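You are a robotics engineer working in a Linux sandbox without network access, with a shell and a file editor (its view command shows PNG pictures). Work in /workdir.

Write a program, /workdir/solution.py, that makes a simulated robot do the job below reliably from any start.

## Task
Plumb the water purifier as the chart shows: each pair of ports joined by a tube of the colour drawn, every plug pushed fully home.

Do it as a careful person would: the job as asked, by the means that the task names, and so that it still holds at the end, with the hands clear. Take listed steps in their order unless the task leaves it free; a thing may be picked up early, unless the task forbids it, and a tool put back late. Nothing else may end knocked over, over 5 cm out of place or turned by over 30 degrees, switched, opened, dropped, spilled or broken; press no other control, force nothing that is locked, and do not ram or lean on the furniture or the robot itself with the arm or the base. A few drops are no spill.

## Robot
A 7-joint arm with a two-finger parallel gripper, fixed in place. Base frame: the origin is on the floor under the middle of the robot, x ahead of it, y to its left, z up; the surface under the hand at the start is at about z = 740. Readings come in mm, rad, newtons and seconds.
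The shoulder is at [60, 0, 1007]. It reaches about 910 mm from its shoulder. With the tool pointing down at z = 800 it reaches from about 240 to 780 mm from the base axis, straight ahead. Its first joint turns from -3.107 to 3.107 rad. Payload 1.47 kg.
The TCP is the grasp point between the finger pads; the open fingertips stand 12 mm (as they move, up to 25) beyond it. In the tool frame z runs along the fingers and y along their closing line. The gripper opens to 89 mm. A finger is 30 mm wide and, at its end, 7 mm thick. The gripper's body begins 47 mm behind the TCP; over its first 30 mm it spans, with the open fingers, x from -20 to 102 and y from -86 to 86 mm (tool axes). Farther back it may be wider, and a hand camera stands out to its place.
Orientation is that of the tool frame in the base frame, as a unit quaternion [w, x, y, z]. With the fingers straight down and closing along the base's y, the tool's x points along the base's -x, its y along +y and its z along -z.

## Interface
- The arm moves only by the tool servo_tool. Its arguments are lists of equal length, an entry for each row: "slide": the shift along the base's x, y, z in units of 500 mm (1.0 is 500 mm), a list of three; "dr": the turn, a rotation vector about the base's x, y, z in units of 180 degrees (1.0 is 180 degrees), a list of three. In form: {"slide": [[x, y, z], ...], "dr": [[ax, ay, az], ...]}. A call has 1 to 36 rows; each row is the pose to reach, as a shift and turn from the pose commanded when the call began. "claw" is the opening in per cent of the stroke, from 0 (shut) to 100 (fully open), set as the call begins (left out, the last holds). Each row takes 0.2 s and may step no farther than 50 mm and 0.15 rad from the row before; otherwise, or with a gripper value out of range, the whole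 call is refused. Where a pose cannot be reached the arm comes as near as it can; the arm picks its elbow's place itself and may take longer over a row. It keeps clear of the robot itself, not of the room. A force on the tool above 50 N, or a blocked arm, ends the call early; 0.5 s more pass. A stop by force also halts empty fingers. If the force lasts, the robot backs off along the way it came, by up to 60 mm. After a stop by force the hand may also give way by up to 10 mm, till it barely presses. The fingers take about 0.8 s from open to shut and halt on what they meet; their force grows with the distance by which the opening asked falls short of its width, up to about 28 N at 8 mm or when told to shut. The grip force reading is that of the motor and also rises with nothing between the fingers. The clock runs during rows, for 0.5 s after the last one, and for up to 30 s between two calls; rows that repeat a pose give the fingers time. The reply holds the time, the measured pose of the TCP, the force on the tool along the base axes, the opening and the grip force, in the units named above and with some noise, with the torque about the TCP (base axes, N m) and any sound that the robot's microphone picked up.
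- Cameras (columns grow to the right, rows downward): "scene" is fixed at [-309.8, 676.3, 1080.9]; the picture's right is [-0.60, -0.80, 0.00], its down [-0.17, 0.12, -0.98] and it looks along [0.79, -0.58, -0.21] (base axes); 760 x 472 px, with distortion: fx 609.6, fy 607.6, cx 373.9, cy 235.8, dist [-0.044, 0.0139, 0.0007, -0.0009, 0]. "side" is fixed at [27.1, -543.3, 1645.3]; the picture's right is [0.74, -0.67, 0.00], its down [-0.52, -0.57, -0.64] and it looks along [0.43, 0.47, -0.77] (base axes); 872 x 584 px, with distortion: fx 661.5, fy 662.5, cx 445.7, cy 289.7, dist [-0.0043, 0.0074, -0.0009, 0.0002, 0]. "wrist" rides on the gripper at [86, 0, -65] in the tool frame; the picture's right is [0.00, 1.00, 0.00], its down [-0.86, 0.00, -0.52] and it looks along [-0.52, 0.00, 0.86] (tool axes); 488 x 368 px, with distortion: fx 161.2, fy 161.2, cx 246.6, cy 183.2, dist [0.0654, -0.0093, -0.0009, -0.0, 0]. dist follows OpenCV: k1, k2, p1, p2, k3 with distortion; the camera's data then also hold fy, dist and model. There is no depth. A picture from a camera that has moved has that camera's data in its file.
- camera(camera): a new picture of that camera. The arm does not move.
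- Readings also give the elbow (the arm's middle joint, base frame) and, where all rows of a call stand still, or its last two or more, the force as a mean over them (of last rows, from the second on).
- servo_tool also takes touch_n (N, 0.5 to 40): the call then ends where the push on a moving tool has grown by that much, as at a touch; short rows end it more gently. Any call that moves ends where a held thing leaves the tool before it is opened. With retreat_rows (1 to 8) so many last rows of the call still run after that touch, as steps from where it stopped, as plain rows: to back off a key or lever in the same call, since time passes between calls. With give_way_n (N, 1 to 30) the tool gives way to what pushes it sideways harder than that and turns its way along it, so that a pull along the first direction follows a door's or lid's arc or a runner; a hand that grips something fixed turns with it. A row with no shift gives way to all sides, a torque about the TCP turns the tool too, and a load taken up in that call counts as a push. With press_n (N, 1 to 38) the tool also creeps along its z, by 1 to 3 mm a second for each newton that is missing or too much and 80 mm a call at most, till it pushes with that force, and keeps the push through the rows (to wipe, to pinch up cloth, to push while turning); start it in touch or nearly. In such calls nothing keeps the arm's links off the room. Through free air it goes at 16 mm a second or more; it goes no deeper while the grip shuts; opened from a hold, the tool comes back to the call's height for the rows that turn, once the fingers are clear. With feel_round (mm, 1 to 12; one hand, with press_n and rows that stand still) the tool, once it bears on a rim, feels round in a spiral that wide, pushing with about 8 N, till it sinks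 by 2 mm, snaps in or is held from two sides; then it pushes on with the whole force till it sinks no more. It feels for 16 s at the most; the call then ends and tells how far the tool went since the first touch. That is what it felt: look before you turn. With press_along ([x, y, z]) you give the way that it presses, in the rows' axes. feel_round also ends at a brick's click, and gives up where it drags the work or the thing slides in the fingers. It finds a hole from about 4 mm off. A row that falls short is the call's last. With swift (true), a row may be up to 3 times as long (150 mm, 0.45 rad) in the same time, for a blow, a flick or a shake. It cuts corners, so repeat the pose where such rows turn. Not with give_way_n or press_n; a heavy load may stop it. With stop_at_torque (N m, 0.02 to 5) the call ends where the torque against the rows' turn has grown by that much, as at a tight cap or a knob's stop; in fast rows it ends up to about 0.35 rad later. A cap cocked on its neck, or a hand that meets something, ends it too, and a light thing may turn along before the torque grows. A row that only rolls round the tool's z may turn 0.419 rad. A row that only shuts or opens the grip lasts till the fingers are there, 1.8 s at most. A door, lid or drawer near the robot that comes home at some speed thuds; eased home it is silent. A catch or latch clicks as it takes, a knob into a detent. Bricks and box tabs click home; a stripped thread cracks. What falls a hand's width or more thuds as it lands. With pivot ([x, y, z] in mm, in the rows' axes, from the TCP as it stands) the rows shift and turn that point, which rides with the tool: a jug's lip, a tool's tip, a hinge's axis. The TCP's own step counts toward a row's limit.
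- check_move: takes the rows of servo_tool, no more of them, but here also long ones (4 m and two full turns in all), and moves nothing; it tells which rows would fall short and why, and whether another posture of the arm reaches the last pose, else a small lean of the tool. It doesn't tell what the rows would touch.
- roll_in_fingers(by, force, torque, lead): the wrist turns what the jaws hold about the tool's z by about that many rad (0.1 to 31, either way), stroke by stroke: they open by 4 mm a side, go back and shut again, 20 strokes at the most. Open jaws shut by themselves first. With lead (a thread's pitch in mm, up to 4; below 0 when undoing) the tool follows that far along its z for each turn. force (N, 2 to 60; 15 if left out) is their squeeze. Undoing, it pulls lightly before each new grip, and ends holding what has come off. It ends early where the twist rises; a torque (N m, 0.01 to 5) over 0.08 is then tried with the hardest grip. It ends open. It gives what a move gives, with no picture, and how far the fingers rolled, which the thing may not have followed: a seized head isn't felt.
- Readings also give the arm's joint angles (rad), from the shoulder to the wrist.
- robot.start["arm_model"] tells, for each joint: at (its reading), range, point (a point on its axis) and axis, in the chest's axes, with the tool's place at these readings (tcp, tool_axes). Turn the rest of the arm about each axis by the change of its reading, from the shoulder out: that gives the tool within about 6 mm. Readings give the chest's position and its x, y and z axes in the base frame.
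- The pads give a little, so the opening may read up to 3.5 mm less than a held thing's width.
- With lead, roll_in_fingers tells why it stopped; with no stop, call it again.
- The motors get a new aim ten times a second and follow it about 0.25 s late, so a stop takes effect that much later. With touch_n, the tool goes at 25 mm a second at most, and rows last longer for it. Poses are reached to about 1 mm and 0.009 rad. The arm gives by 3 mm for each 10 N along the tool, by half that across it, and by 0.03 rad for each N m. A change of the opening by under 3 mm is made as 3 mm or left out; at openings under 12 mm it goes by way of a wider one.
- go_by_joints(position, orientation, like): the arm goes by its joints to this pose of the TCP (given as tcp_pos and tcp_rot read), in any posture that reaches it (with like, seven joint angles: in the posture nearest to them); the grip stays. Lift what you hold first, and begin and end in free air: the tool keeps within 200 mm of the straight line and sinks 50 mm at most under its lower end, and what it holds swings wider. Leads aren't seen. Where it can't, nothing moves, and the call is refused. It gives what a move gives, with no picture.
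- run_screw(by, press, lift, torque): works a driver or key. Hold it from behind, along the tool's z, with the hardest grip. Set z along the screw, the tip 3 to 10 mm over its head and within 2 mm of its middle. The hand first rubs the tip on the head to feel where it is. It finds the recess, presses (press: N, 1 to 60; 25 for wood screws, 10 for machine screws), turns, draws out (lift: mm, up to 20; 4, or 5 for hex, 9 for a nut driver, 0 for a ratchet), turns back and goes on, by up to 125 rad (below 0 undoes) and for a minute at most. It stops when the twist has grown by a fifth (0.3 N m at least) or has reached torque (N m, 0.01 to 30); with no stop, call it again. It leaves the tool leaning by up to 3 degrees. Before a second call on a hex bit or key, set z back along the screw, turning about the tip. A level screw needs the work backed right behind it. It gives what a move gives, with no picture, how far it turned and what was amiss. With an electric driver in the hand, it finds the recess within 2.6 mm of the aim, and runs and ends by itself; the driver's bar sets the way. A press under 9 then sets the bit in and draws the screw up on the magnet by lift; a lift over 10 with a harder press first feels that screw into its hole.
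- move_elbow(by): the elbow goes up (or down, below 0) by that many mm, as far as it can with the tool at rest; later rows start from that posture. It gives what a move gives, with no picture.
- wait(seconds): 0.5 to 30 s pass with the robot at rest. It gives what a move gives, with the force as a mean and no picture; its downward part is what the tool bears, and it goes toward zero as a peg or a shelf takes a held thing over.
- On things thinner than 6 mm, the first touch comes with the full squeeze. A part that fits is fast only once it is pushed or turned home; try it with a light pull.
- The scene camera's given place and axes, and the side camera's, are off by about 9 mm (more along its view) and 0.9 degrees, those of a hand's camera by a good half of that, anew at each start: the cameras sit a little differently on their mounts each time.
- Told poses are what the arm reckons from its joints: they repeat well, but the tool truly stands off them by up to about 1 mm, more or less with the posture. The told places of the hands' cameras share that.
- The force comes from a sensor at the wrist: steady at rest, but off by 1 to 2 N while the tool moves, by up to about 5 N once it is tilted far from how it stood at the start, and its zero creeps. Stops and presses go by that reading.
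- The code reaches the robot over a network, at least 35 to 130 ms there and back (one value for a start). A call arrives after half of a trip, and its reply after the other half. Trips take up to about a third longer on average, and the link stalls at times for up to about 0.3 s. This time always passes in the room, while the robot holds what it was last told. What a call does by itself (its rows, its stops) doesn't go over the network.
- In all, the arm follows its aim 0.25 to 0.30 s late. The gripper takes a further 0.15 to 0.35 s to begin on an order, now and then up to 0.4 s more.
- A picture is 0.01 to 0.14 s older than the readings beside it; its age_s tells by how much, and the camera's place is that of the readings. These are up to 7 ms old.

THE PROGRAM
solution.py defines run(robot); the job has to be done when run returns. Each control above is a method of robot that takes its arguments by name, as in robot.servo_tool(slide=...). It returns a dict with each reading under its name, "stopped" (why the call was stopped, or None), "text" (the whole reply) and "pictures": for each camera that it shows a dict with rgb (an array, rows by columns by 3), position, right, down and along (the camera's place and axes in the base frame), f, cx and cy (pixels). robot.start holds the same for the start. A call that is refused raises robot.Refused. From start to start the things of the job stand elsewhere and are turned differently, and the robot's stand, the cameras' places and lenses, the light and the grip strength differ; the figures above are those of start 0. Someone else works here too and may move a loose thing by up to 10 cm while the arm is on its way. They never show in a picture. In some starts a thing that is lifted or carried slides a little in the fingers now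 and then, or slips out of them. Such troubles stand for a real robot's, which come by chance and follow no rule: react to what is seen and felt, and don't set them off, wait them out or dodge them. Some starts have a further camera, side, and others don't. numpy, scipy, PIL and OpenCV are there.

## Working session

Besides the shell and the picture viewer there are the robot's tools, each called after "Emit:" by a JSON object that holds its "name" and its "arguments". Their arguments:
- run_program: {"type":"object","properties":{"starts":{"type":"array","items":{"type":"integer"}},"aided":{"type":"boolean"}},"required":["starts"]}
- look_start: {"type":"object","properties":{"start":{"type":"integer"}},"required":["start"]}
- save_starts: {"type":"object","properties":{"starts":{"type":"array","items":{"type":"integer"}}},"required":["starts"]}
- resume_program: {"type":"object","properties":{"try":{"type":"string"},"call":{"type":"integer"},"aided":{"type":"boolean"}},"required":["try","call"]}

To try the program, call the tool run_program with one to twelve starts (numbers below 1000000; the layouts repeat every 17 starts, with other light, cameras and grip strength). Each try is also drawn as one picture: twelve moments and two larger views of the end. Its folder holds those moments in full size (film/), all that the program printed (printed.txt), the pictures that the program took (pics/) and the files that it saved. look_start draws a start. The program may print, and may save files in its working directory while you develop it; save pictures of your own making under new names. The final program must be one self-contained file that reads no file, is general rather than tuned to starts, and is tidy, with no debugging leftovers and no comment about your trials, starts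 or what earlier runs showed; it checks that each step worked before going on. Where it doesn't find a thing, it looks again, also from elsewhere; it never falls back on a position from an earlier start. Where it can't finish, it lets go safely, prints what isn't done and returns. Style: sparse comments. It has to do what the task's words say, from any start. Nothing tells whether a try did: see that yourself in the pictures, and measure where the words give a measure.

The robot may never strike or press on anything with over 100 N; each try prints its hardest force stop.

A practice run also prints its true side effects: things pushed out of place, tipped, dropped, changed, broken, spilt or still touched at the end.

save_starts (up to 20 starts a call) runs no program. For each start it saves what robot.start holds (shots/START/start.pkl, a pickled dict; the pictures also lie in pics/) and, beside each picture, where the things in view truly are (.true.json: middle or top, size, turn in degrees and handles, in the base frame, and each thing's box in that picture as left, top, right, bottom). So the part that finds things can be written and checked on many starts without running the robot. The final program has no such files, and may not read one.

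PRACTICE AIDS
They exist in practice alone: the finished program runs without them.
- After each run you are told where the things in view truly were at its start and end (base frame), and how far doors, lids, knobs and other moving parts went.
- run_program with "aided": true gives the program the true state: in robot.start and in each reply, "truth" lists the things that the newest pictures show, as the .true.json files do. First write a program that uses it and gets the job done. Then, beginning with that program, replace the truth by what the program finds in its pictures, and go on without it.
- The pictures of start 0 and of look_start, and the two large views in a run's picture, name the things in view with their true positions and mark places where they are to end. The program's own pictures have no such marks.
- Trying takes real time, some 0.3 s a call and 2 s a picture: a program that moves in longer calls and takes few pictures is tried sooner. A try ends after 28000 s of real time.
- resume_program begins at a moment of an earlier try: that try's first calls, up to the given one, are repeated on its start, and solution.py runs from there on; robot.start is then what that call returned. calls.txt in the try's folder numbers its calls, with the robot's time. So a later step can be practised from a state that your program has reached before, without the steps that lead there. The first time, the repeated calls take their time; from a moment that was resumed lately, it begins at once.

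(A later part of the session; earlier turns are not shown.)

Emit:
{"name": "run_program", "arguments": {"starts": [34,36,38,39,40,41,42,44,45,47,50], "aided": true}}

```text
start 34: the program ran to its end; ended at 41 s after 26 calls; force stops 0; side effects: none; picture: runs/020_start34/film.png
truly, at the start (base frame, mm): red tube middle [455.0, 270.0, 745.0]; red tube plug middle [331.0, 270.0, 747.0], turned -90.0 degrees; red tube plug middle [579.0, 270.0, 747.0], turned -90.0 degrees; white tube middle [443.0, -273.0, 749.0]; white tube plug middle [320.0, -291.0, 747.0], turned 99.0 degrees; white tube plug middle [564.0, -245.0, 747.0], turned 85.0 degrees; white tube middle [524.0, 342.0, 745.0]; white tube plug middle [401.0, 321.0, 747.0], turned -81.0 degrees; white tube plug middle [647.0, 364.0, 747.0], turned -80.0 degrees; white tube middle [409.0, 348.0, 747.0]; white tube plug middle [288.0, 317.0, 747.0], turned -76.0 degrees; white tube plug middle [529.0, 381.0, 747.0], turned -74.0 degrees; blue tube middle [449.0, -329.0, 745.0]; blue tube plug middle [324.0, -334.0, 747.0], turned -88.0 degrees; blue tube plug middle [573.0, -325.0, 747.0], turned -88.0 degrees; blue tube middle [478.0, 371.0, 746.0]
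truly, at the end (base frame, mm): red tube middle [455.0, 270.0, 745.0]; red tube plug middle [331.0, 270.0, 747.0], turned -90.0 degrees; red tube plug middle [579.0, 270.0, 747.0], turned -90.0 degrees; white tube middle [443.0, -273.0, 749.0]; white tube plug middle [320.0, -291.0, 747.0], turned 99.0 degrees; white tube plug middle [564.0, -245.0, 747.0], turned 85.0 degrees; white tube middle [524.0, 342.0, 745.0]; white tube plug middle [401.0, 321.0, 747.0], turned -81.0 degrees; white tube plug middle [647.0, 364.0, 747.0], turned -80.0 degrees; white tube middle [409.0, 348.0, 747.0]; white tube plug middle [288.0, 317.0, 747.0], turned -76.0 degrees; white tube plug middle [529.0, 381.0, 747.0], turned -74.0 degrees; blue tube middle [449.0, -329.0, 745.0]; blue tube plug middle [324.0, -334.0, 747.0], turned -88.0 degrees; blue tube plug middle [573.0, -325.0, 747.0], turned -88.0 degrees; blue tube middle [478.0, 371.0, 746.0]
-1 white(3.3) blue(3.1) black(2.6) black(2.1)
1 white(3.2) white(3.0) blue(2.9) red(2.6)

start 36: the program ran to its end; ended at 45 s after 30 calls; force stops 0; side effects: none; picture: runs/020_start36/film.png
truly, at the start (base frame, mm): red tube middle [404.0, 420.0, 745.0]; red tube plug middle [280.0, 416.0, 747.0], turned -89.0 degrees; red tube plug middle [529.0, 423.0, 747.0], turned -89.0 degrees; white tube middle [411.0, -129.0, 745.0]; white tube plug middle [287.0, -123.0, 747.0], turned -93.0 degrees; white tube plug middle [536.0, -136.0, 747.0], turned -93.0 degrees; white tube middle [415.0, 472.0, 745.0]; white tube plug middle [291.0, 466.0, 747.0], turned -87.0 degrees; white tube plug middle [540.0, 477.0, 747.0], turned -87.0 degrees; white tube middle [483.0, 564.0, 748.0]; white tube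 plug middle [370.0, 616.0, 747.0], turned -117.0 degrees; white tube plug middle [598.0, 515.0, 747.0], turned -112.0 degrees; blue tube middle [444.0, -168.0, 745.0]; blue tube plug middle [319.0, -165.0, 747.0], turned -91.0 degrees; blue tube plug middle [568.0, -172.0, 747.0], turned -92.0 degrees; blue tube middle [430.0, 568.0, 745.0]
truly, at the end (base frame, mm): red tube middle [404.0, 420.0, 745.0]; red tube plug middle [280.0, 416.0, 747.0], turned -89.0 degrees; red tube plug middle [529.0, 423.0, 747.0], turned -89.0 degrees; white tube middle [411.0, -129.0, 745.0]; white tube plug middle [287.0, -123.0, 747.0], turned -93.0 degrees; white tube plug middle [536.0, -136.0, 747.0], turned -93.0 degrees; white tube middle [415.0, 472.0, 745.0]; white tube plug middle [291.0, 466.0, 747.0], turned -87.0 degrees; white tube plug middle [540.0, 477.0, 747.0], turned -87.0 degrees; white tube middle [483.0, 564.0, 748.0]; white tube plug middle [370.0, 616.0, 747.0], turned -117.0 degrees; white tube plug middle [598.0, 515.0, 747.0], turned -112.0 degrees; blue tube middle [444.0, -168.0, 745.0]; blue tube plug middle [319.0, -165.0, 747.0], turned -91.0 degrees; blue tube plug middle [568.0, -172.0, 747.0], turned -92.0 degrees; blue tube middle [430.0, 568.0, 745.0]
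-1 white(3.3) blue(3.1) black(3.0) black(2.8)
1 white(3.4) blue(3.3) white(3.2) red(2.8)

start 38: the program ran to its end; ended at 18 s after 17 calls; force stops 0; side effects: none; picture: runs/020_start38/film.png
truly, at the start (base frame, mm): red tube middle [533.0, 273.0, 745.0]; red tube plug middle [409.0, 280.0, 747.0], turned -93.0 degrees; red tube plug middle [657.0, 267.0, 747.0], turned -93.0 degrees; white tube middle [501.0, -278.0, 745.0]; white tube plug middle [376.0, -282.0, 747.0], turned -88.0 degrees; white tube plug middle [625.0, -275.0, 747.0], turned -88.0 degrees; white tube middle [465.0, 297.0, 745.0]; white tube plug middle [341.0, 301.0, 747.0], turned -92.0 degrees; white tube plug middle [590.0, 294.0, 747.0], turned -92.0 degrees; white tube middle [584.0, 331.0, 745.0]; white tube plug middle [459.0, 332.0, 747.0], turned -91.0 degrees; white tube plug middle [708.0, 329.0, 747.0], turned -91.0 degrees; blue tube middle [585.0, -369.0, 745.0]; blue tube plug middle [472.0, -421.0, 747.0], turned -65.0 degrees; blue tube plug middle [700.0, -321.0, 747.0], turned -68.0 degrees; blue tube middle [616.0, 414.0, 745.0]
truly, at the end (base frame, mm): red tube middle [533.0, 273.0, 745.0]; red tube plug middle [409.0, 280.0, 747.0], turned -93.0 degrees; red tube plug middle [657.0, 267.0, 747.0], turned -93.0 degrees; white tube middle [501.0, -278.0, 745.0]; white tube plug middle [376.0, -282.0, 747.0], turned -88.0 degrees; white tube plug middle [625.0, -275.0, 747.0], turned -88.0 degrees; white tube middle [465.0, 297.0, 745.0]; white tube plug middle [341.0, 301.0, 747.0], turned -92.0 degrees; white tube plug middle [590.0, 294.0, 747.0], turned -92.0 degrees; white tube middle [584.0, 331.0, 745.0]; white tube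 plug middle [459.0, 332.0, 747.0], turned -91.0 degrees; white tube plug middle [708.0, 329.0, 747.0], turned -91.0 degrees; blue tube middle [585.0, -369.0, 745.0]; blue tube plug middle [472.0, -421.0, 747.0], turned -65.0 degrees; blue tube plug middle [700.0, -321.0, 747.0], turned -68.0 degrees; blue tube middle [616.0, 414.0, 745.0]
Traceback (most recent call last):
  File "solution.py", line 1493, in run
    job = Job(robot)
  File "solution.py", line 875, in __init__
    self.ports, views = survey(self.arm)
                        ~~~~~~^^^^^^^^^^
  File "solution.py", line 376, in survey
    raise Setback("the purifier's ports were not found")
<run_path>.Setback: the purifier's ports were not found

start 39: the program ran to its end; ended at 18 s after 17 calls; force stops 0; side effects: none; picture: runs/020_start39/film.png
truly, at the start (base frame, mm): red tube middle [512.0, 369.0, 745.0]; red tube plug middle [388.0, 378.0, 747.0], turned -94.0 degrees; red tube plug middle [636.0, 360.0, 747.0], turned -94.0 degrees; white tube middle [586.0, -170.0, 745.0]; white tube plug middle [462.0, -177.0, 747.0], turned -87.0 degrees; white tube plug middle [711.0, -163.0, 747.0], turned -87.0 degrees; white tube middle [517.0, 414.0, 745.0]; white tube plug middle [392.0, 410.0, 747.0], turned -88.0 degrees; white tube plug middle [641.0, 417.0, 747.0], turned -88.0 degrees; white tube middle [569.0, 461.0, 745.0]; white tube plug middle [444.0, 457.0, 747.0], turned -89.0 degrees; white tube plug middle [693.0, 463.0, 747.0], turned -89.0 degrees; blue tube middle [526.0, -209.0, 745.0]; blue tube plug middle [402.0, -216.0, 747.0], turned -87.0 degrees; blue tube plug middle [650.0, -201.0, 747.0], turned -87.0 degrees; blue tube middle [585.0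, 509.0, 745.0]
truly, at the end (base frame, mm): red tube middle [512.0, 369.0, 745.0]; red tube plug middle [388.0, 378.0, 747.0], turned -94.0 degrees; red tube plug middle [636.0, 360.0, 747.0], turned -94.0 degrees; white tube middle [586.0, -170.0, 745.0]; white tube plug middle [462.0, -177.0, 747.0], turned -87.0 degrees; white tube plug middle [711.0, -163.0, 747.0], turned -87.0 degrees; white tube middle [517.0, 414.0, 745.0]; white tube plug middle [392.0, 410.0, 747.0], turned -88.0 degrees; white tube plug middle [641.0, 417.0, 747.0], turned -88.0 degrees; white tube middle [569.0, 461.0, 745.0]; white tube plug middle [444.0, 457.0, 747.0], turned -89.0 degrees; white tube plug middle [693.0, 463.0, 747.0], turned -89.0 degrees; blue tube middle [526.0, -209.0, 745.0]; blue tube plug middle [402.0, -216.0, 747.0], turned -87.0 degrees; blue tube plug middle [650.0, -201.0, 747.0], turned -87.0 degrees; blue tube middle [585.0, 509.0, 745.0]
Traceback (most recent call last):
  File "solution.py", line 1493, in run
    job = Job(robot)
  File "solution.py", line 875, in __init__
    self.ports, views = survey(self.arm)
                        ~~~~~~^^^^^^^^^^
  File "solution.py", line 376, in survey
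    raise Setback("the purifier's ports were not found")
<run_path>.Setback: the purifier's ports were not found

start 40: the program ran to its end; ended at 44 s after 28 calls; force stops 0; side effects: none; picture: runs/020_start40/film.png
truly, at the start (base frame, mm): red tube middle [442.0, 421.0, 745.0]; red tube plug middle [317.0, 429.0, 747.0], turned -94.0 degrees; red tube plug middle [566.0, 412.0, 747.0], turned -94.0 degrees; white tube middle [534.0, -117.0, 745.0]; white tube plug middle [413.0, -145.0, 747.0], turned -77.0 degrees; white tube plug middle [655.0, -87.0, 747.0], turned -76.0 degrees; white tube middle [435.0, 463.0, 745.0]; white tube plug middle [310.0, 467.0, 747.0], turned -92.0 degrees; white tube plug middle [559.0, 458.0, 747.0], turned -92.0 degrees; white tube middle [481.0, 517.0, 745.0]; white tube plug middle [357.0, 506.0, 747.0], turned -85.0 degrees; white tube plug middle [605.0, 528.0, 747.0], turned -85.0 degrees; blue tube middle [469.0, -91.0, 745.0]; blue tube plug middle [344.0, -91.0, 747.0], turned -90.0 degrees; blue tube plug middle [593.0, -90.0, 747.0], turned -89.0 degrees; blue tube middle [412.0, 607.0, 745.0]
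truly, at the end (base frame, mm): red tube middle [442.0, 421.0, 745.0]; red tube plug middle [317.0, 429.0, 747.0], turned -94.0 degrees; red tube plug middle [566.0, 412.0, 747.0], turned -94.0 degrees; white tube middle [534.0, -117.0, 745.0]; white tube plug middle [413.0, -145.0, 747.0], turned -77.0 degrees; white tube plug middle [655.0, -87.0, 747.0], turned -76.0 degrees; white tube middle [435.0, 463.0, 745.0]; white tube plug middle [310.0, 467.0, 747.0], turned -92.0 degrees; white tube plug middle [559.0, 458.0, 747.0], turned -92.0 degrees; white tube middle [481.0, 517.0, 745.0]; white tube plug middle [357.0, 506.0, 747.0], turned -85.0 degrees; white tube plug middle [605.0, 528.0, 747.0], turned -85.0 degrees; blue tube middle [469.0, -91.0, 745.0]; blue tube plug middle [344.0, -91.0, 747.0], turned -90.0 degrees; blue tube plug middle [593.0, -90.0, 747.0], turned -89.0 degrees; blue tube middle [412.0, 607.0, 745.0]
-1 white(3.2) blue(2.8) black(2.7) black(2.5)
1 blue(3.3) white(3.3) white(3.2) red(2.9)

start 41: the program ran to its end; ended at 44 s after 26 calls; force stops 0; side effects: none; picture: runs/020_start41/film.png
truly, at the start (base frame, mm): red tube middle [484.0, 266.0, 745.0]; red tube plug middle [359.0, 259.0, 747.0], turned -87.0 degrees; red tube plug middle [608.0, 272.0, 747.0], turned -87.0 degrees; white tube middle [552.0, -275.0, 745.0]; white tube plug middle [428.0, -286.0, 747.0], turned -85.0 degrees; white tube plug middle [676.0, -264.0, 747.0], turned -85.0 degrees; white tube middle [435.0, 315.0, 745.0]; white tube plug middle [310.0, 314.0, 747.0], turned -90.0 degrees; white tube plug middle [559.0, 316.0, 747.0], turned -90.0 degrees; white tube middle [553.0, 382.0, 745.0]; white tube plug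 middle [429.0, 374.0, 747.0], turned -86.0 degrees; white tube plug middle [677.0, 389.0, 747.0], turned -86.0 degrees; blue tube middle [443.0, -313.0, 745.0]; blue tube plug middle [320.0, -325.0, 747.0], turned -84.0 degrees; blue tube plug middle [567.0, -301.0, 747.0], turned -85.0 degrees; blue tube middle [433.0, 417.0, 745.0]
truly, at the end (base frame, mm): red tube middle [484.0, 266.0, 745.0]; red tube plug middle [359.0, 259.0, 747.0], turned -87.0 degrees; red tube plug middle [608.0, 272.0, 747.0], turned -87.0 degrees; white tube middle [552.0, -275.0, 745.0]; white tube plug middle [428.0, -286.0, 747.0], turned -85.0 degrees; white tube plug middle [676.0, -264.0, 747.0], turned -85.0 degrees; white tube middle [435.0, 315.0, 745.0]; white tube plug middle [310.0, 314.0, 747.0], turned -90.0 degrees; white tube plug middle [559.0, 316.0, 747.0], turned -90.0 degrees; white tube middle [553.0, 382.0, 745.0]; white tube plug middle [429.0, 374.0, 747.0], turned -86.0 degrees; white tube plug middle [677.0, 389.0, 747.0], turned -86.0 degrees; blue tube middle [443.0, -313.0, 745.0]; blue tube plug middle [320.0, -325.0, 747.0], turned -84.0 degrees; blue tube plug middle [567.0, -301.0, 747.0], turned -85.0 degrees; blue tube middle [433.0, 417.0, 745.0]
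-1 white(3.2) blue(2.8) black(2.6) black(2.5)
1 white(3.4) white(3.3) blue(3.3) red(2.7)

start 42: the program ran to its end; ended at 41 s after 26 calls; force stops 0; side effects: none; picture: runs/020_start42/film.png
truly, at the start (base frame, mm): red tube middle [518.0, 310.0, 745.0]; red tube plug middle [394.0, 320.0, 747.0], turned -95.0 degrees; red tube plug middle [642.0, 299.0, 747.0], turned -95.0 degrees; white tube middle [563.0, -227.0, 745.0]; white tube plug middle [439.0, -217.0, 747.0], turned -95.0 degrees; white tube plug middle [687.0, -237.0, 747.0], turned -95.0 degrees; white tube middle [584.0, 380.0, 745.0]; white tube plug middle [462.0, 355.0, 747.0], turned -78.0 degrees; white tube plug middle [706.0, 405.0, 747.0], turned -78.0 degrees; white tube middle [482.0, 399.0, 745.0]; white tube plug middle [360.0, 378.0, 747.0], turned -80.0 degrees; white tube plug middle [605.0, 420.0, 747.0], turned -80.0 degrees; blue tube middle [506.0, -273.0, 745.0]; blue tube plug middle [382.0, -262.0, 747.0], turned -95.0 degrees; blue tube plug middle [630.0, -284.0, 747.0], turned -95.0 degrees; blue tube middle [515.0, 511.0, 745.0]
truly, at the end (base frame, mm): red tube middle [518.0, 310.0, 745.0]; red tube plug middle [394.0, 320.0, 747.0], turned -95.0 degrees; red tube plug middle [642.0, 299.0, 747.0], turned -95.0 degrees; white tube middle [563.0, -227.0, 745.0]; white tube plug middle [439.0, -217.0, 747.0], turned -95.0 degrees; white tube plug middle [687.0, -237.0, 747.0], turned -95.0 degrees; white tube middle [584.0, 380.0, 745.0]; white tube plug middle [462.0, 355.0, 747.0], turned -78.0 degrees; white tube plug middle [706.0, 405.0, 747.0], turned -78.0 degrees; white tube middle [482.0, 399.0, 745.0]; white tube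 plug middle [360.0, 378.0, 747.0], turned -80.0 degrees; white tube plug middle [605.0, 420.0, 747.0], turned -80.0 degrees; blue tube middle [506.0, -273.0, 745.0]; blue tube plug middle [382.0, -262.0, 747.0], turned -95.0 degrees; blue tube plug middle [630.0, -284.0, 747.0], turned -95.0 degrees; blue tube middle [515.0, 511.0, 745.0]
-1 white(3.2) blue(3.2) black(2.8) black(2.6)
1 blue(3.4) white(3.4) white(3.4) red(3.1)

start 44: the program ran to its end; ended at 46 s after 28 calls; force stops 0; side effects: none; picture: runs/020_start44/film.png
truly, at the start (base frame, mm): red tube middle [432.0, 414.0, 745.0]; red tube plug middle [308.0, 414.0, 747.0], turned -90.0 degrees; red tube plug middle [557.0, 413.0, 747.0], turned -90.0 degrees; white tube middle [546.0, -115.0, 745.0]; white tube plug middle [423.0, -95.0, 747.0], turned -99.0 degrees; white tube plug middle [669.0, -135.0, 747.0], turned -99.0 degrees; white tube middle [520.0, 470.0, 745.0]; white tube plug middle [396.0, 482.0, 747.0], turned -96.0 degrees; white tube plug middle [644.0, 457.0, 747.0], turned -96.0 degrees; white tube middle [495.0, 514.0, 745.0]; white tube plug middle [372.0, 528.0, 747.0], turned -96.0 degrees; white tube plug middle [619.0, 500.0, 747.0], turned -96.0 degrees; blue tube middle [448.0, -136.0, 745.0]; blue tube plug middle [331.0, -94.0, 747.0], turned -110.0 degrees; blue tube plug middle [565.0, -178.0, 747.0], turned -110.0 degrees; blue tube middle [494.0, 613.0, 745.0]
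truly, at the end (base frame, mm): red tube middle [432.0, 414.0, 745.0]; red tube plug middle [308.0, 414.0, 747.0], turned -90.0 degrees; red tube plug middle [557.0, 413.0, 747.0], turned -90.0 degrees; white tube middle [546.0, -115.0, 745.0]; white tube plug middle [423.0, -95.0, 747.0], turned -99.0 degrees; white tube plug middle [669.0, -135.0, 747.0], turned -99.0 degrees; white tube middle [520.0, 470.0, 745.0]; white tube plug middle [396.0, 482.0, 747.0], turned -96.0 degrees; white tube plug middle [644.0, 457.0, 747.0], turned -96.0 degrees; white tube middle [495.0, 514.0, 745.0]; white tube plug middle [372.0, 528.0, 747.0], turned -96.0 degrees; white tube plug middle [619.0, 500.0, 747.0], turned -96.0 degrees; blue tube middle [448.0, -136.0, 745.0]; blue tube plug middle [331.0, -94.0, 747.0], turned -110.0 degrees; blue tube plug middle [565.0, -178.0, 747.0], turned -110.0 degrees; blue tube middle [494.0, 613.0, 745.0]
-1 white(3.1) black(2.9) black(2.9) blue(2.6)
1 blue(3.3) white(3.1) white(2.9) red(2.4)

start 45: the program ran to its end; ended at 42 s after 27 calls; force stops 0; side effects: none; picture: runs/020_start45/film.png
truly, at the start (base frame, mm): red tube middle [502.0, 358.0, 745.0]; red tube plug middle [377.0, 352.0, 747.0], turned -87.0 degrees; red tube plug middle [626.0, 364.0, 747.0], turned -87.0 degrees; white tube middle [517.0, -191.0, 745.0]; white tube plug middle [394.0, -173.0, 747.0], turned -98.0 degrees; white tube plug middle [640.0, -210.0, 747.0], turned -99.0 degrees; white tube middle [553.0, 417.0, 745.0]; white tube plug middle [431.0, 392.0, 747.0], turned -78.0 degrees; white tube plug middle [675.0, 443.0, 747.0], turned -78.0 degrees; white tube middle [525.0, 474.0, 745.0]; white tube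 plug middle [401.0, 471.0, 747.0], turned -89.0 degrees; white tube plug middle [650.0, 476.0, 747.0], turned -89.0 degrees; blue tube middle [444.0, -201.0, 745.0]; blue tube plug middle [322.0, -175.0, 747.0], turned -102.0 degrees; blue tube plug middle [566.0, -228.0, 747.0], turned -102.0 degrees; blue tube middle [440.0, 525.0, 745.0]
truly, at the end (base frame, mm): red tube middle [502.0, 358.0, 745.0]; red tube plug middle [377.0, 352.0, 747.0], turned -87.0 degrees; red tube plug middle [626.0, 364.0, 747.0], turned -87.0 degrees; white tube middle [517.0, -191.0, 745.0]; white tube plug middle [394.0, -173.0, 747.0], turned -98.0 degrees; white tube plug middle [640.0, -210.0, 747.0], turned -99.0 degrees; white tube middle [553.0, 417.0, 745.0]; white tube plug middle [431.0, 392.0, 747.0], turned -78.0 degrees; white tube plug middle [675.0, 443.0, 747.0], turned -78.0 degrees; white tube middle [525.0, 474.0, 745.0]; white tube plug middle [401.0, 471.0, 747.0], turned -89.0 degrees; white tube plug middle [650.0, 476.0, 747.0], turned -89.0 degrees; blue tube middle [444.0, -201.0, 745.0]; blue tube plug middle [322.0, -175.0, 747.0], turned -102.0 degrees; blue tube plug middle [566.0, -228.0, 747.0], turned -102.0 degrees; blue tube middle [440.0, 525.0, 745.0]
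-1 white(3.3) black(3.0) blue(3.0) black(2.6)
1 blue(3.4) white(3.4) white(3.3) red(3.0)

start 47: the program ran to its end; ended at 45 s after 28 calls; force stops 0; side effects: none; picture: runs/020_start47/film.png
truly, at the start (base frame, mm): red tube middle [459.0, 279.0, 745.0]; red tube plug middle [334.0, 281.0, 747.0], turned -91.0 degrees; red tube plug middle [583.0, 277.0, 747.0], turned -91.0 degrees; white tube middle [437.0, -279.0, 745.0]; white tube plug middle [313.0, -287.0, 747.0], turned -87.0 degrees; white tube plug middle [561.0, -272.0, 747.0], turned -87.0 degrees; white tube middle [351.0, 301.0, 745.0]; white tube plug middle [231.0, 271.0, 747.0], turned -76.0 degrees; white tube plug middle [472.0, 332.0, 747.0], turned -76.0 degrees; white tube middle [475.0, 389.0, 745.0]; white tube plug middle [351.0, 390.0, 747.0], turned -91.0 degrees; white tube plug middle [600.0, 393.0, 747.0], turned -87.0 degrees; blue tube middle [480.0, -335.0, 745.0]; blue tube plug middle [356.0, -350.0, 747.0], turned -81.0 degrees; blue tube plug middle [604.0, -330.0, 747.0], turned -90.0 degrees; blue tube middle [508.0, 422.0, 745.0]
truly, at the end (base frame, mm): red tube middle [459.0, 279.0, 745.0]; red tube plug middle [334.0, 281.0, 747.0], turned -91.0 degrees; red tube plug middle [583.0, 277.0, 747.0], turned -91.0 degrees; white tube middle [437.0, -279.0, 745.0]; white tube plug middle [313.0, -287.0, 747.0], turned -87.0 degrees; white tube plug middle [561.0, -272.0, 747.0], turned -87.0 degrees; white tube middle [351.0, 301.0, 745.0]; white tube plug middle [231.0, 271.0, 747.0], turned -76.0 degrees; white tube plug middle [472.0, 332.0, 747.0], turned -76.0 degrees; white tube middle [475.0, 389.0, 745.0]; white tube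 plug middle [351.0, 390.0, 747.0], turned -91.0 degrees; white tube plug middle [600.0, 393.0, 747.0], turned -87.0 degrees; blue tube middle [480.0, -335.0, 745.0]; blue tube plug middle [356.0, -350.0, 747.0], turned -81.0 degrees; blue tube plug middle [604.0, -330.0, 747.0], turned -90.0 degrees; blue tube middle [508.0, 422.0, 745.0]
-1 white(3.2) blue(3.2) black(3.1) black(2.8)
1 blue(3.4) white(3.4) white(3.2) red(3.1)

start 50: the program ran to its end; ended at 41 s after 27 calls; force stops 0; side effects: none; picture: runs/020_start50/film.png
truly, at the start (base frame, mm): red tube middle [551.0, 280.0, 745.0]; red tube plug middle [427.0, 277.0, 747.0], turned -88.0 degrees; red tube plug middle [676.0, 283.0, 747.0], turned -89.0 degrees; white tube middle [572.0, -264.0, 745.0]; white tube plug middle [447.0, -265.0, 747.0], turned -90.0 degrees; white tube plug middle [696.0, -264.0, 747.0], turned -90.0 degrees; white tube middle [610.0, 318.0, 745.0]; white tube plug middle [485.0, 314.0, 747.0], turned -88.0 degrees; white tube plug middle [734.0, 323.0, 747.0], turned -88.0 degrees; white tube middle [542.0, 331.0, 745.0]; white tube plug middle [418.0, 331.0, 747.0], turned -90.0 degrees; white tube plug middle [667.0, 330.0, 747.0], turned -90.0 degrees; blue tube middle [598.0, -301.0, 745.0]; blue tube plug middle [474.0, -305.0, 747.0], turned -88.0 degrees; blue tube plug middle [723.0, -297.0, 747.0], turned -88.0 degrees; blue tube middle [558.0, 439.0, 745.0]
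truly, at the end (base frame, mm): red tube middle [551.0, 280.0, 745.0]; red tube plug middle [427.0, 277.0, 747.0], turned -88.0 degrees; red tube plug middle [676.0, 283.0, 747.0], turned -89.0 degrees; white tube middle [572.0, -264.0, 745.0]; white tube plug middle [447.0, -265.0, 747.0], turned -90.0 degrees; white tube plug middle [696.0, -264.0, 747.0], turned -90.0 degrees; white tube middle [610.0, 318.0, 745.0]; white tube plug middle [485.0, 314.0, 747.0], turned -88.0 degrees; white tube plug middle [734.0, 323.0, 747.0], turned -88.0 degrees; white tube middle [542.0, 331.0, 745.0]; white tube plug middle [418.0, 331.0, 747.0], turned -90.0 degrees; white tube plug middle [667.0, 330.0, 747.0], turned -90.0 degrees; blue tube middle [598.0, -301.0, 745.0]; blue tube plug middle [474.0, -305.0, 747.0], turned -88.0 degrees; blue tube plug middle [723.0, -297.0, 747.0], turned -88.0 degrees; blue tube middle [558.0, 439.0, 745.0]
-1 white(3.2) blue(2.8) black(2.4) black(2.4)
1 blue(3.3) white(3.2) white(3.1) red(2.5)
```

```bash
cd /workdir && ls && ls src dev tmp runs && wc -l src/*.py
```

```text
__pycache__
dev
pics
runs
shots
solution.py
src
start0
tmp
dev:
base.py
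build.sh
cam.py
dbg.py
e1.py
e2.py
e3.py
e4.py
fake.py
kin.py
lg.sh
lib.py
parse.py
why.py
wrap.py
wrap_survey.py

runs:
002_start0
003_start0
004_start0
005_start0
006_start0
007_start0
008_start0
009_start0
010_start0
011_start0
012_start0
013_start0
014_start0
015_start17
015_start26
016_start18
016_start20
016_start26
016_start29
016_start31
016_start32
017_start20
017_start29
017_start31
017_start32
018_start20
018_start29
018_start31
018_start32
019_start35
019_start37
019_start43
019_start46
020_start34
020_start36
020_start38
020_start39
020_start40
020_start41
020_start42
020_start44
020_start45
020_start47
020_start50

src:
a_core.py
b_ports.py
c_tubes.py
d_room.py
e_job.py

tmp:
a.png
b.png
last.sh
m_scene_0.png
m_scene_12.png
m_scene_6.png
m_side_0.png
m_side_12.png
m_side_6.png
mm.py
mont.py
room_18.png
room_20.png
room_29.png
s1.py
s2.py
s3.py
sights.py
src_018
t.py
t2.py
t3.py
t4.py
t5.py
t6.py
t7.py
t8.py
views.py
z.png
z.py
z1.png
z2.png
  250 src/a_core.py
  135 src/b_ports.py
  278 src/c_tubes.py
  180 src/d_room.py
  606 src/e_job.py
 1449 total
```

```bash
cd /workdir && cat src/a_core.py src/b_ports.py
```

```text
"""Plumbs the water purifier: eight tubes, each plug seated in its port and pushed home.

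A pose is [x, y, z, heading, tilt]: the hand's camera lies toward `heading`, and the fingers
lean that way by `tilt`. Lengths are in mm, angles in rad.
"""
import collections
import itertools

import cv2
import numpy as np
from scipy import ndimage
from scipy.optimize import least_squares, minimize
from scipy.spatial.transform import Rotation

UP = np.array([0.0, 0.0, 1.0])
DEG = np.pi / 180
CAMERA = (88.0, 0.0, -68.0)


class Setback(Exception):
    """A step did not work; the caller looks again and retries."""


def unit(v):
    return v / np.linalg.norm(v, axis=-1, keepdims=True)


def wrap(angle):
    return (angle + np.pi) % (2 * np.pi) - np.pi


def level(angle):
    return np.stack([np.cos(angle), np.sin(angle), np.zeros_like(angle)], -1)


def bearing(v):
    return np.arctan2(v[..., 1], v[..., 0])


def span(v):
    return np.hypot(v[..., 0], v[..., 1])


def axes_of(heading, tilt):
    h, c, s = level(heading), np.cos(tilt), np.sin(tilt)
    x, z = h * c + UP * s, h * s - UP * c
    return np.column_stack([x, np.cross(z, x), z])


def pose_with(in_tool, at, heading, tilt, near=None):
    """The pose that brings a point of the tool to `at`, unwound to the heading `near` or the wrist's middle."""
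    tcp = at - axes_of(heading, tilt) @ np.asarray(in_tool, float)
    near = bearing(tcp) if near is None else near
    return np.r_[tcp, near + wrap(heading - near), tilt]


def point_of(pose, in_tool):
    return pose[:3] + np.asarray(in_tool, float) @ axes_of(*pose[3:]).T


def shifted(pose, by):
    return pose + np.r_[by, 0, 0]


def between(a, b, step=45.0, turn=0.125, about=(0, 0, 0)):
    """Poses from a (left out) to b, along which the tool's point `about` goes straight."""
    p, q = point_of(a, about), point_of(b, about)
    swing = np.linalg.norm(b[3:] - a[3:])
    way = np.linalg.norm(q - p) + swing * np.linalg.norm(about)
    count = int(max(1, np.ceil(way / step), np.ceil(swing / turn)))
    poses = []
    for u in np.arange(1, count + 1) / count:
        angles = a[3:] + (b[3:] - a[3:]) * u
        poses.append(np.r_[p + (q - p) * u - axes_of(*angles) @ np.asarray(about, float), angles])
    return poses


class Arm:
    def __init__(self, robot):
        self.robot = robot
        self.reply = robot.start
        self.pose = np.zeros(5)
        self.pose[3] = bearing(np.array(self.reply["tcp_pos"])) - self.reply["joint angles"][6]
        self.mount, self.snaps = np.zeros(6), 0
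        self.sync()

    @property
    def tcp(self):
        return np.array(self.reply["tcp_pos"], float)

    @property
    def axes(self):
        return Rotation.from_quat(np.roll(self.reply["tcp_rot"], -1)).as_matrix()

    @property
    def force(self):
        return np.array(self.reply["force"], float)

    @property
    def width(self):
        return self.reply["gripper_width"]

    def sync(self):
        """Takes the measured pose as the commanded one."""
        self.commanded = self.axes
        heading = bearing(self.commanded[:, 1]) + np.pi / 2
        heading = self.pose[3] + wrap(heading - self.pose[3])
        z = self.commanded[:, 2]
        self.pose = np.r_[self.tcp, heading, np.arctan2(z @ level(heading), -z[2])]

    def rows(self, poses):
        roll = Rotation.from_matrix(axes_of(*self.pose[3:]).T @ self.commanded).as_rotvec()
        turns = []
        for i, pose in enumerate(poses):
            left = max(0.0, 1 - 0.02 * (i + 1) / (np.linalg.norm(roll) + 1e-9))
            turns.append(axes_of(*pose[3:]) @ Rotation.from_rotvec(roll * left).as_matrix())
        halves = [np.zeros(3)]
        for R in turns:
            short = Rotation.from_matrix(R @ self.commanded.T).as_rotvec() / np.pi
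            halves.append(min(short, short - 2 * unit(short + 1e-12), key=lambda v: np.linalg.norm(v - halves[-1])))
        return turns, dict(slide=[((pose[:3] - self.pose[:3]) / 500).tolist() for pose in poses],
                           dr=[v.tolist() for v in halves[1:]])

    def follow(self, poses, **options):
        """Runs through the poses; returns why it stopped, or None."""
        poses = list(poses)
        while poses:
            poses = between(self.pose, poses[0]) + poses[1:]
            turned = [np.linalg.norm(pose[3:] - self.pose[3:]) > 2.9 for pose in poses[:36]]
            count = turned.index(True) if any(turned) else len(turned)
            part, poses = poses[:count], poses[count:]
            turns, rows = self.rows(part)
            try:
                self.reply = self.robot.servo_tool(**rows, **options)
            except self.robot.Refused as refusal:
                raise Setback(f"a move was refused: {refusal}")
            self.snaps += "snap" in self.reply["text"]
            self.pose, self.commanded = np.array(part[-1], float), turns[-1]
            off = np.linalg.norm(self.tcp - self.pose[:3])
            twist = Rotation.from_matrix(self.axes @ self.commanded.T).magnitude()
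            if self.reply["stopped"] or "press_n" in options or off > 2 or twist > 0.02:
                self.sync()
            if self.reply["stopped"]:
                return self.reply["stopped"]
        return None

    def route(self, *poses, **spacing):
        steps = []
        for a, b in zip((self.pose,) + poses, poses):
            steps += between(a, b, **spacing)
        return steps

    def move(self, *poses, **options):
        return self.follow(self.route(*poses), **options)

    def hurry(self, *poses, **options):
        steps = self.route(*poses, step=80, turn=0.25)
        return self.follow(steps + steps[-1:], swift=True, **options)

    def rest(self, rows, **options):
        return self.follow([self.pose] * rows, **options)

    def repose(self, joints):
        """Takes another posture at the same pose."""
        turn = np.roll(Rotation.from_matrix(axes_of(*self.pose[3:])).as_quat(), 1)
        try:
            self.reply = self.robot.go_by_joints(position=self.pose[:3].tolist(), orientation=turn.tolist(),
                                                 like=joints.tolist())
        except self.robot.Refused:
            self.reply = self.robot.move_elbow(by=150)
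        self.sync()

    def look(self):
        picture = self.robot.camera(camera="wrist")["pictures"]["wrist"]
        return View(picture, self.mount, self.tcp, self.axes, self.width)


class View:
    """A picture of the wrist camera; `mount` corrects the camera's told place and axes."""

    def __init__(self, picture, mount, tcp, axes, opening):
        self.rgb = np.asarray(picture["rgb"], np.float32)
        self.told_place = np.array(picture["position"], float)
        self.told_axes = np.column_stack([picture["right"], picture["down"], picture["along"]])
        self.focal = np.array([picture["f"], picture.get("fy", picture["f"])])
        self.centre = np.array([picture["cx"], picture["cy"]])
        self.dist = np.array(picture.get("dist", np.zeros(5)), float)
        self.set_mount(mount)
        self.tcp, self.tool = tcp, axes
        self.clear = self.beside_hand(tcp, axes, opening)

    def set_mount(self, mount):
        self.place = self.told_place + self.told_axes @ mount[:3]
        self.axes = self.told_axes @ Rotation.from_rotvec(mount[3:]).as_matrix()

    def pixels(self, q):
        depth = np.maximum(q[..., 2], 1e-3)
        x, y = q[..., 0] / depth, q[..., 1] / depth
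        r = np.minimum(x * x + y * y, 6)
        k1, k2, p1, p2, k3 = self.dist
        gain = 1 + r * (k1 + r * (k2 + r * k3))
        x, y = np.clip(x, -3, 3), np.clip(y, -3, 3)
        return self.centre + self.focal * np.stack([x * gain + 2 * p1 * x * y + p2 * (r + 2 * x * x),
                                                    y * gain + 2 * p2 * x * y + p1 * (r + 2 * y * y)], -1)

    def project(self, points):
        return self.pixels((points - self.place) @ self.axes)

    def beside_hand(self, tcp, axes, opening):
        """1 where the picture is not taken up by the hand itself."""
        clear = np.ones(self.rgb.shape[:2], np.uint8)
        w, back = opening / 2, 13 * (opening / 89) ** 2
        boxes = [((-20, 32), (-56, 56), (-50, -44))]
        for side in (-1, 1):
            boxes.append(((-17, 17), (side * (w - 1.5), side * (w + 10)), (-24 - back, 28 - back)))
            boxes.append(((-17, 17), (side * (w - 1.5), side * (w + 19)), (-32 - back, 12 - back)))
            boxes.append(((-10, 12), (side * w, side * (w + 54)), (-50, -24 - back)))
        for box in boxes:
            self.blank(clear, tcp + np.array(list(itertools.product(*box))) @ axes.T)
        return clear.astype(np.float32)

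    def blank(self, image, corners):
        cv2.fillConvexPoly(image, cv2.convexHull(self.project(corners).astype(np.int32)), 0)

    def sample(self, image, points):
        uv = self.project(points).astype(np.float32)
        flat = uv.reshape(-1, 2)
        padded = np.resize(flat, (-(-len(flat) // 1000), 1000, 2))
        values = cv2.remap(image, padded, None, cv2.INTER_LINEAR, borderMode=cv2.BORDER_CONSTANT)
        return values.reshape((-1,) + image.shape[2:])[:len(flat)].reshape(uv.shape[:-1] + image.shape[2:])


class Grid:
    """A level raster of the base frame: rows run along x, columns along y."""

    def __init__(self, centre, half_x, half_y, pitch):
        self.origin = np.array([centre[0] - half_x, centre[1] - half_y])
        self.pitch, self.z = pitch, centre[2]
        self.shape = (int(2 * half_x / pitch) + 1, int(2 * half_y / pitch) + 1)
        self.points = self.at(np.moveaxis(np.indices(self.shape), 0, -1))

    def at(self, cells):
        xy = self.origin + np.asarray(cells) * self.pitch
        return np.concatenate([xy, np.full(xy.shape[:-1] + (1,), self.z)], -1)

    def read(self, image, points, outside=0.0):
        cells = (points[..., :2] - self.origin) / self.pitch
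        return ndimage.map_coordinates(image, np.moveaxis(cells, -1, 0), order=1, cval=outside)


PORT_ROWS = (("SUPPLY", "PUMP IN", "PUMP OUT", "FAUCET"),
             ("SEDIMENT IN", "CARBON OUT", "MEMBRANE IN", "TASTE OUT"),
             ("SEDIMENT OUT", "CARBON IN", "MEMBRANE OUT", "TASTE IN"),
             ("DRAIN", "RESTRICTOR OUT", "WASTE", "RESTRICTOR IN"))
POST_HEIGHT = 67.0
TABLE_ABOUT = 740.0


def find_holes(view, centre, half_x, half_y, least=0.22):
    """Port holes at the height of `centre`: dark spots within an evenly light ring."""
    grid = Grid(centre, half_x, half_y, 0.8)
    shade = view.sample(view.rgb, grid.points).min(-1)
    seen = ndimage.minimum_filter(view.sample(view.clear, grid.points), 21) > 0.9
    offsets = np.moveaxis(np.indices((23, 23)) - 11, 0, -1) * grid.pitch
    radius, sector = span(offsets), ((bearing(offsets) + np.pi) / (np.pi / 4)).astype(int) % 8

    def mean_over(mask):
        return cv2.filter2D(shade, -1, (mask / mask.sum()).astype(np.float32))

    ring = np.array([mean_over((radius > 6) & (radius < 8.5) & (sector == k)) for k in range(8)])
    score = (ring.min(0) - mean_over(radius < 3) - 0.5 * np.ptp(ring, axis=0)) / (ring.mean(0) + 20) * seen
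    holes = []
    for i, j in np.argwhere((score == ndimage.maximum_filter(score, 25)) & (score > least)):
        patch = Grid(grid.at([i, j]), 8, 8, 0.4)
        tone = view.sample(view.rgb, patch.points).min(-1)
        spot = grid.at([i, j])
        for _ in range(3):
            weight = np.clip(0.85 * ring[:, i, j].mean() - tone, 0, None) * (span(patch.points - spot) < 6)
            spot = np.tensordot(weight, patch.points, 2) / max(weight.sum(), 1e-6)
        holes.append(np.r_[spot, score[i, j]])
    return np.array(holes).reshape(-1, 4)


def hole_beside(view, port, sideways):
    """Where a port's hole shows in a view from the side, and how clearly."""
    steps = np.arange(-4, 4.1, 0.25)
    spots = (port + steps[:, None, None] * sideways + steps[:, None] * UP).reshape(-1, 3)
    round_ = level(np.arange(12) * 30 * DEG)
    core, ring = (view.sample(view.rgb, spots[:, None] + radius * round_).min(-1) for radius in (2, 7.2))
    score = (ring.mean(1) - core.mean(1) - 0.5 * ring.std(1)) / (ring.mean(1) + 20)
    best = score > score.max() - 0.02
    return spots[best].mean(0), score.max()


def board_holes(holes):
    """The 16 clearest holes that stand in a group, each taken once."""
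    kept = np.zeros((0, 4))
    for hole in holes[np.argsort(-holes[:, 3])]:
        if not (span(kept - hole) < 28).any():
            kept = np.vstack([kept, hole])
    return kept[(span(kept[:, None] - kept[None]) < 110).sum(1) > 1][:16]


def name_ports(holes):
    """Names the 16 holes by their place on the board; None if they do not form its pattern."""
    if len(holes) != 16:
        return None
    xy = holes[:, :2] - holes[:, :2].mean(0)
    left = np.linalg.svd(xy)[2][0]
    left *= np.sign(left[1])
    order = np.argsort(-xy @ left)
    if (xy[order[7]] - xy[order[8]]) @ left < 150:
        return None
    ports = {}
    for k, names in enumerate(PORT_ROWS):
        row = order[4 * k:4 * k + 4]
        row = row[np.argsort(xy[row] @ [left[1], -left[0]])]
        gaps = span(np.diff(xy[row], axis=0))
        if gaps.min() < 40 or gaps.max() > 135:
            return None
        ports.update(zip(names, holes[row, :3]))
    return ports


def adjust(views, ports, mount):
    """Fits the camera's mount and the ports' places to the holes seen in all views."""
    names = list(ports)
    places = np.array([ports[name] for name in names])
    for reach in (25, 4):
        seen = []
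        for view in views:
            view.set_mount(mount)
            holes = find_holes(view, places.mean(0), *(np.ptp(places, axis=0)[:2] / 2 + 50), least=0.3)
            if len(holes):
                apart = span(holes[:, None, :3] - places[None])
                near = apart.min(0) < reach
                seen.append((view, np.flatnonzero(near), view.project(holes[apart.argmin(0)[near], :3])))

        def places_of(x):
            return np.c_[x[7:].reshape(-1, 2), np.full(len(names), x[6])]

        def misses(x):
            parts = [x[:6] / [25, 25, 35, 0.05, 0.05, 0.05]]
            for view, which, pixels in seen:
                view.set_mount(x[:6])
                parts.append((view.project(places_of(x)[which]) - pixels).ravel())
            return np.concatenate(parts)

        scale = np.r_[1, 1, 1, 0.005, 0.005, 0.005, np.ones(1 + 2 * len(names))]
        fit = least_squares(misses, np.r_[mount, places[0, 2], places[:, :2].ravel()],
                            loss="soft_l1", f_scale=0.3, x_scale=scale)
        mount, places = fit.x[:6], places_of(fit.x)
    for view in views:
        view.set_mount(mount)
    sightings = np.bincount(np.concatenate([which for _, which, _ in seen]), minlength=len(names))
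    if sightings.min() < 2 or np.median(np.abs(fit.fun)) > 0.6:
        raise Setback("the ports were not seen clearly")
    return dict(zip(names, places)), mount


def survey(arm):
    """Finds the ports and calibrates the wrist camera on them."""
    spots = [np.array([x, y, TABLE_ABOUT + POST_HEIGHT]) for x, y in ((490, 30), (490, 220), (490, -180), (600, 30))]
    holes, views = np.zeros((0, 4)), []
    for attempt in range(8):
        spot = spots[attempt % 4]
        if len(holes) > 5:
            spot = holes[:, :3].mean(0) + 45 * level(2.4 * attempt)
        arm.hurry(pose_with(CAMERA, spot + UP * 310, 0.0, 24 * DEG), claw=0)
        views.append(arm.look())
        holes = board_holes(np.vstack([holes, find_holes(views[-1], spot, 330, 480, least=0.28)]))
        ports = name_ports(holes)
        if ports:
            break
    else:
        raise Setback("the purifier's ports were not found")
    for side, names in ((1, PORT_ROWS[0] + PORT_ROWS[1]), (-1, PORT_ROWS[2] + PORT_ROWS[3])):
        middle = np.mean([ports[name] for name in names], 0)
        for beside, above, heading, tilt in ((-70, 185, 80, 38), (0, 200, 0, 10), (-50, 125, -80, -20), (150, 225, -90, 12)):
            arm.hurry(pose_with(CAMERA, middle + [0, side * beside, above], side * heading * DEG, tilt * DEG))
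            views.append(arm.look())
    ports, arm.mount = adjust(views, ports, arm.mount)
    return ports, views
```

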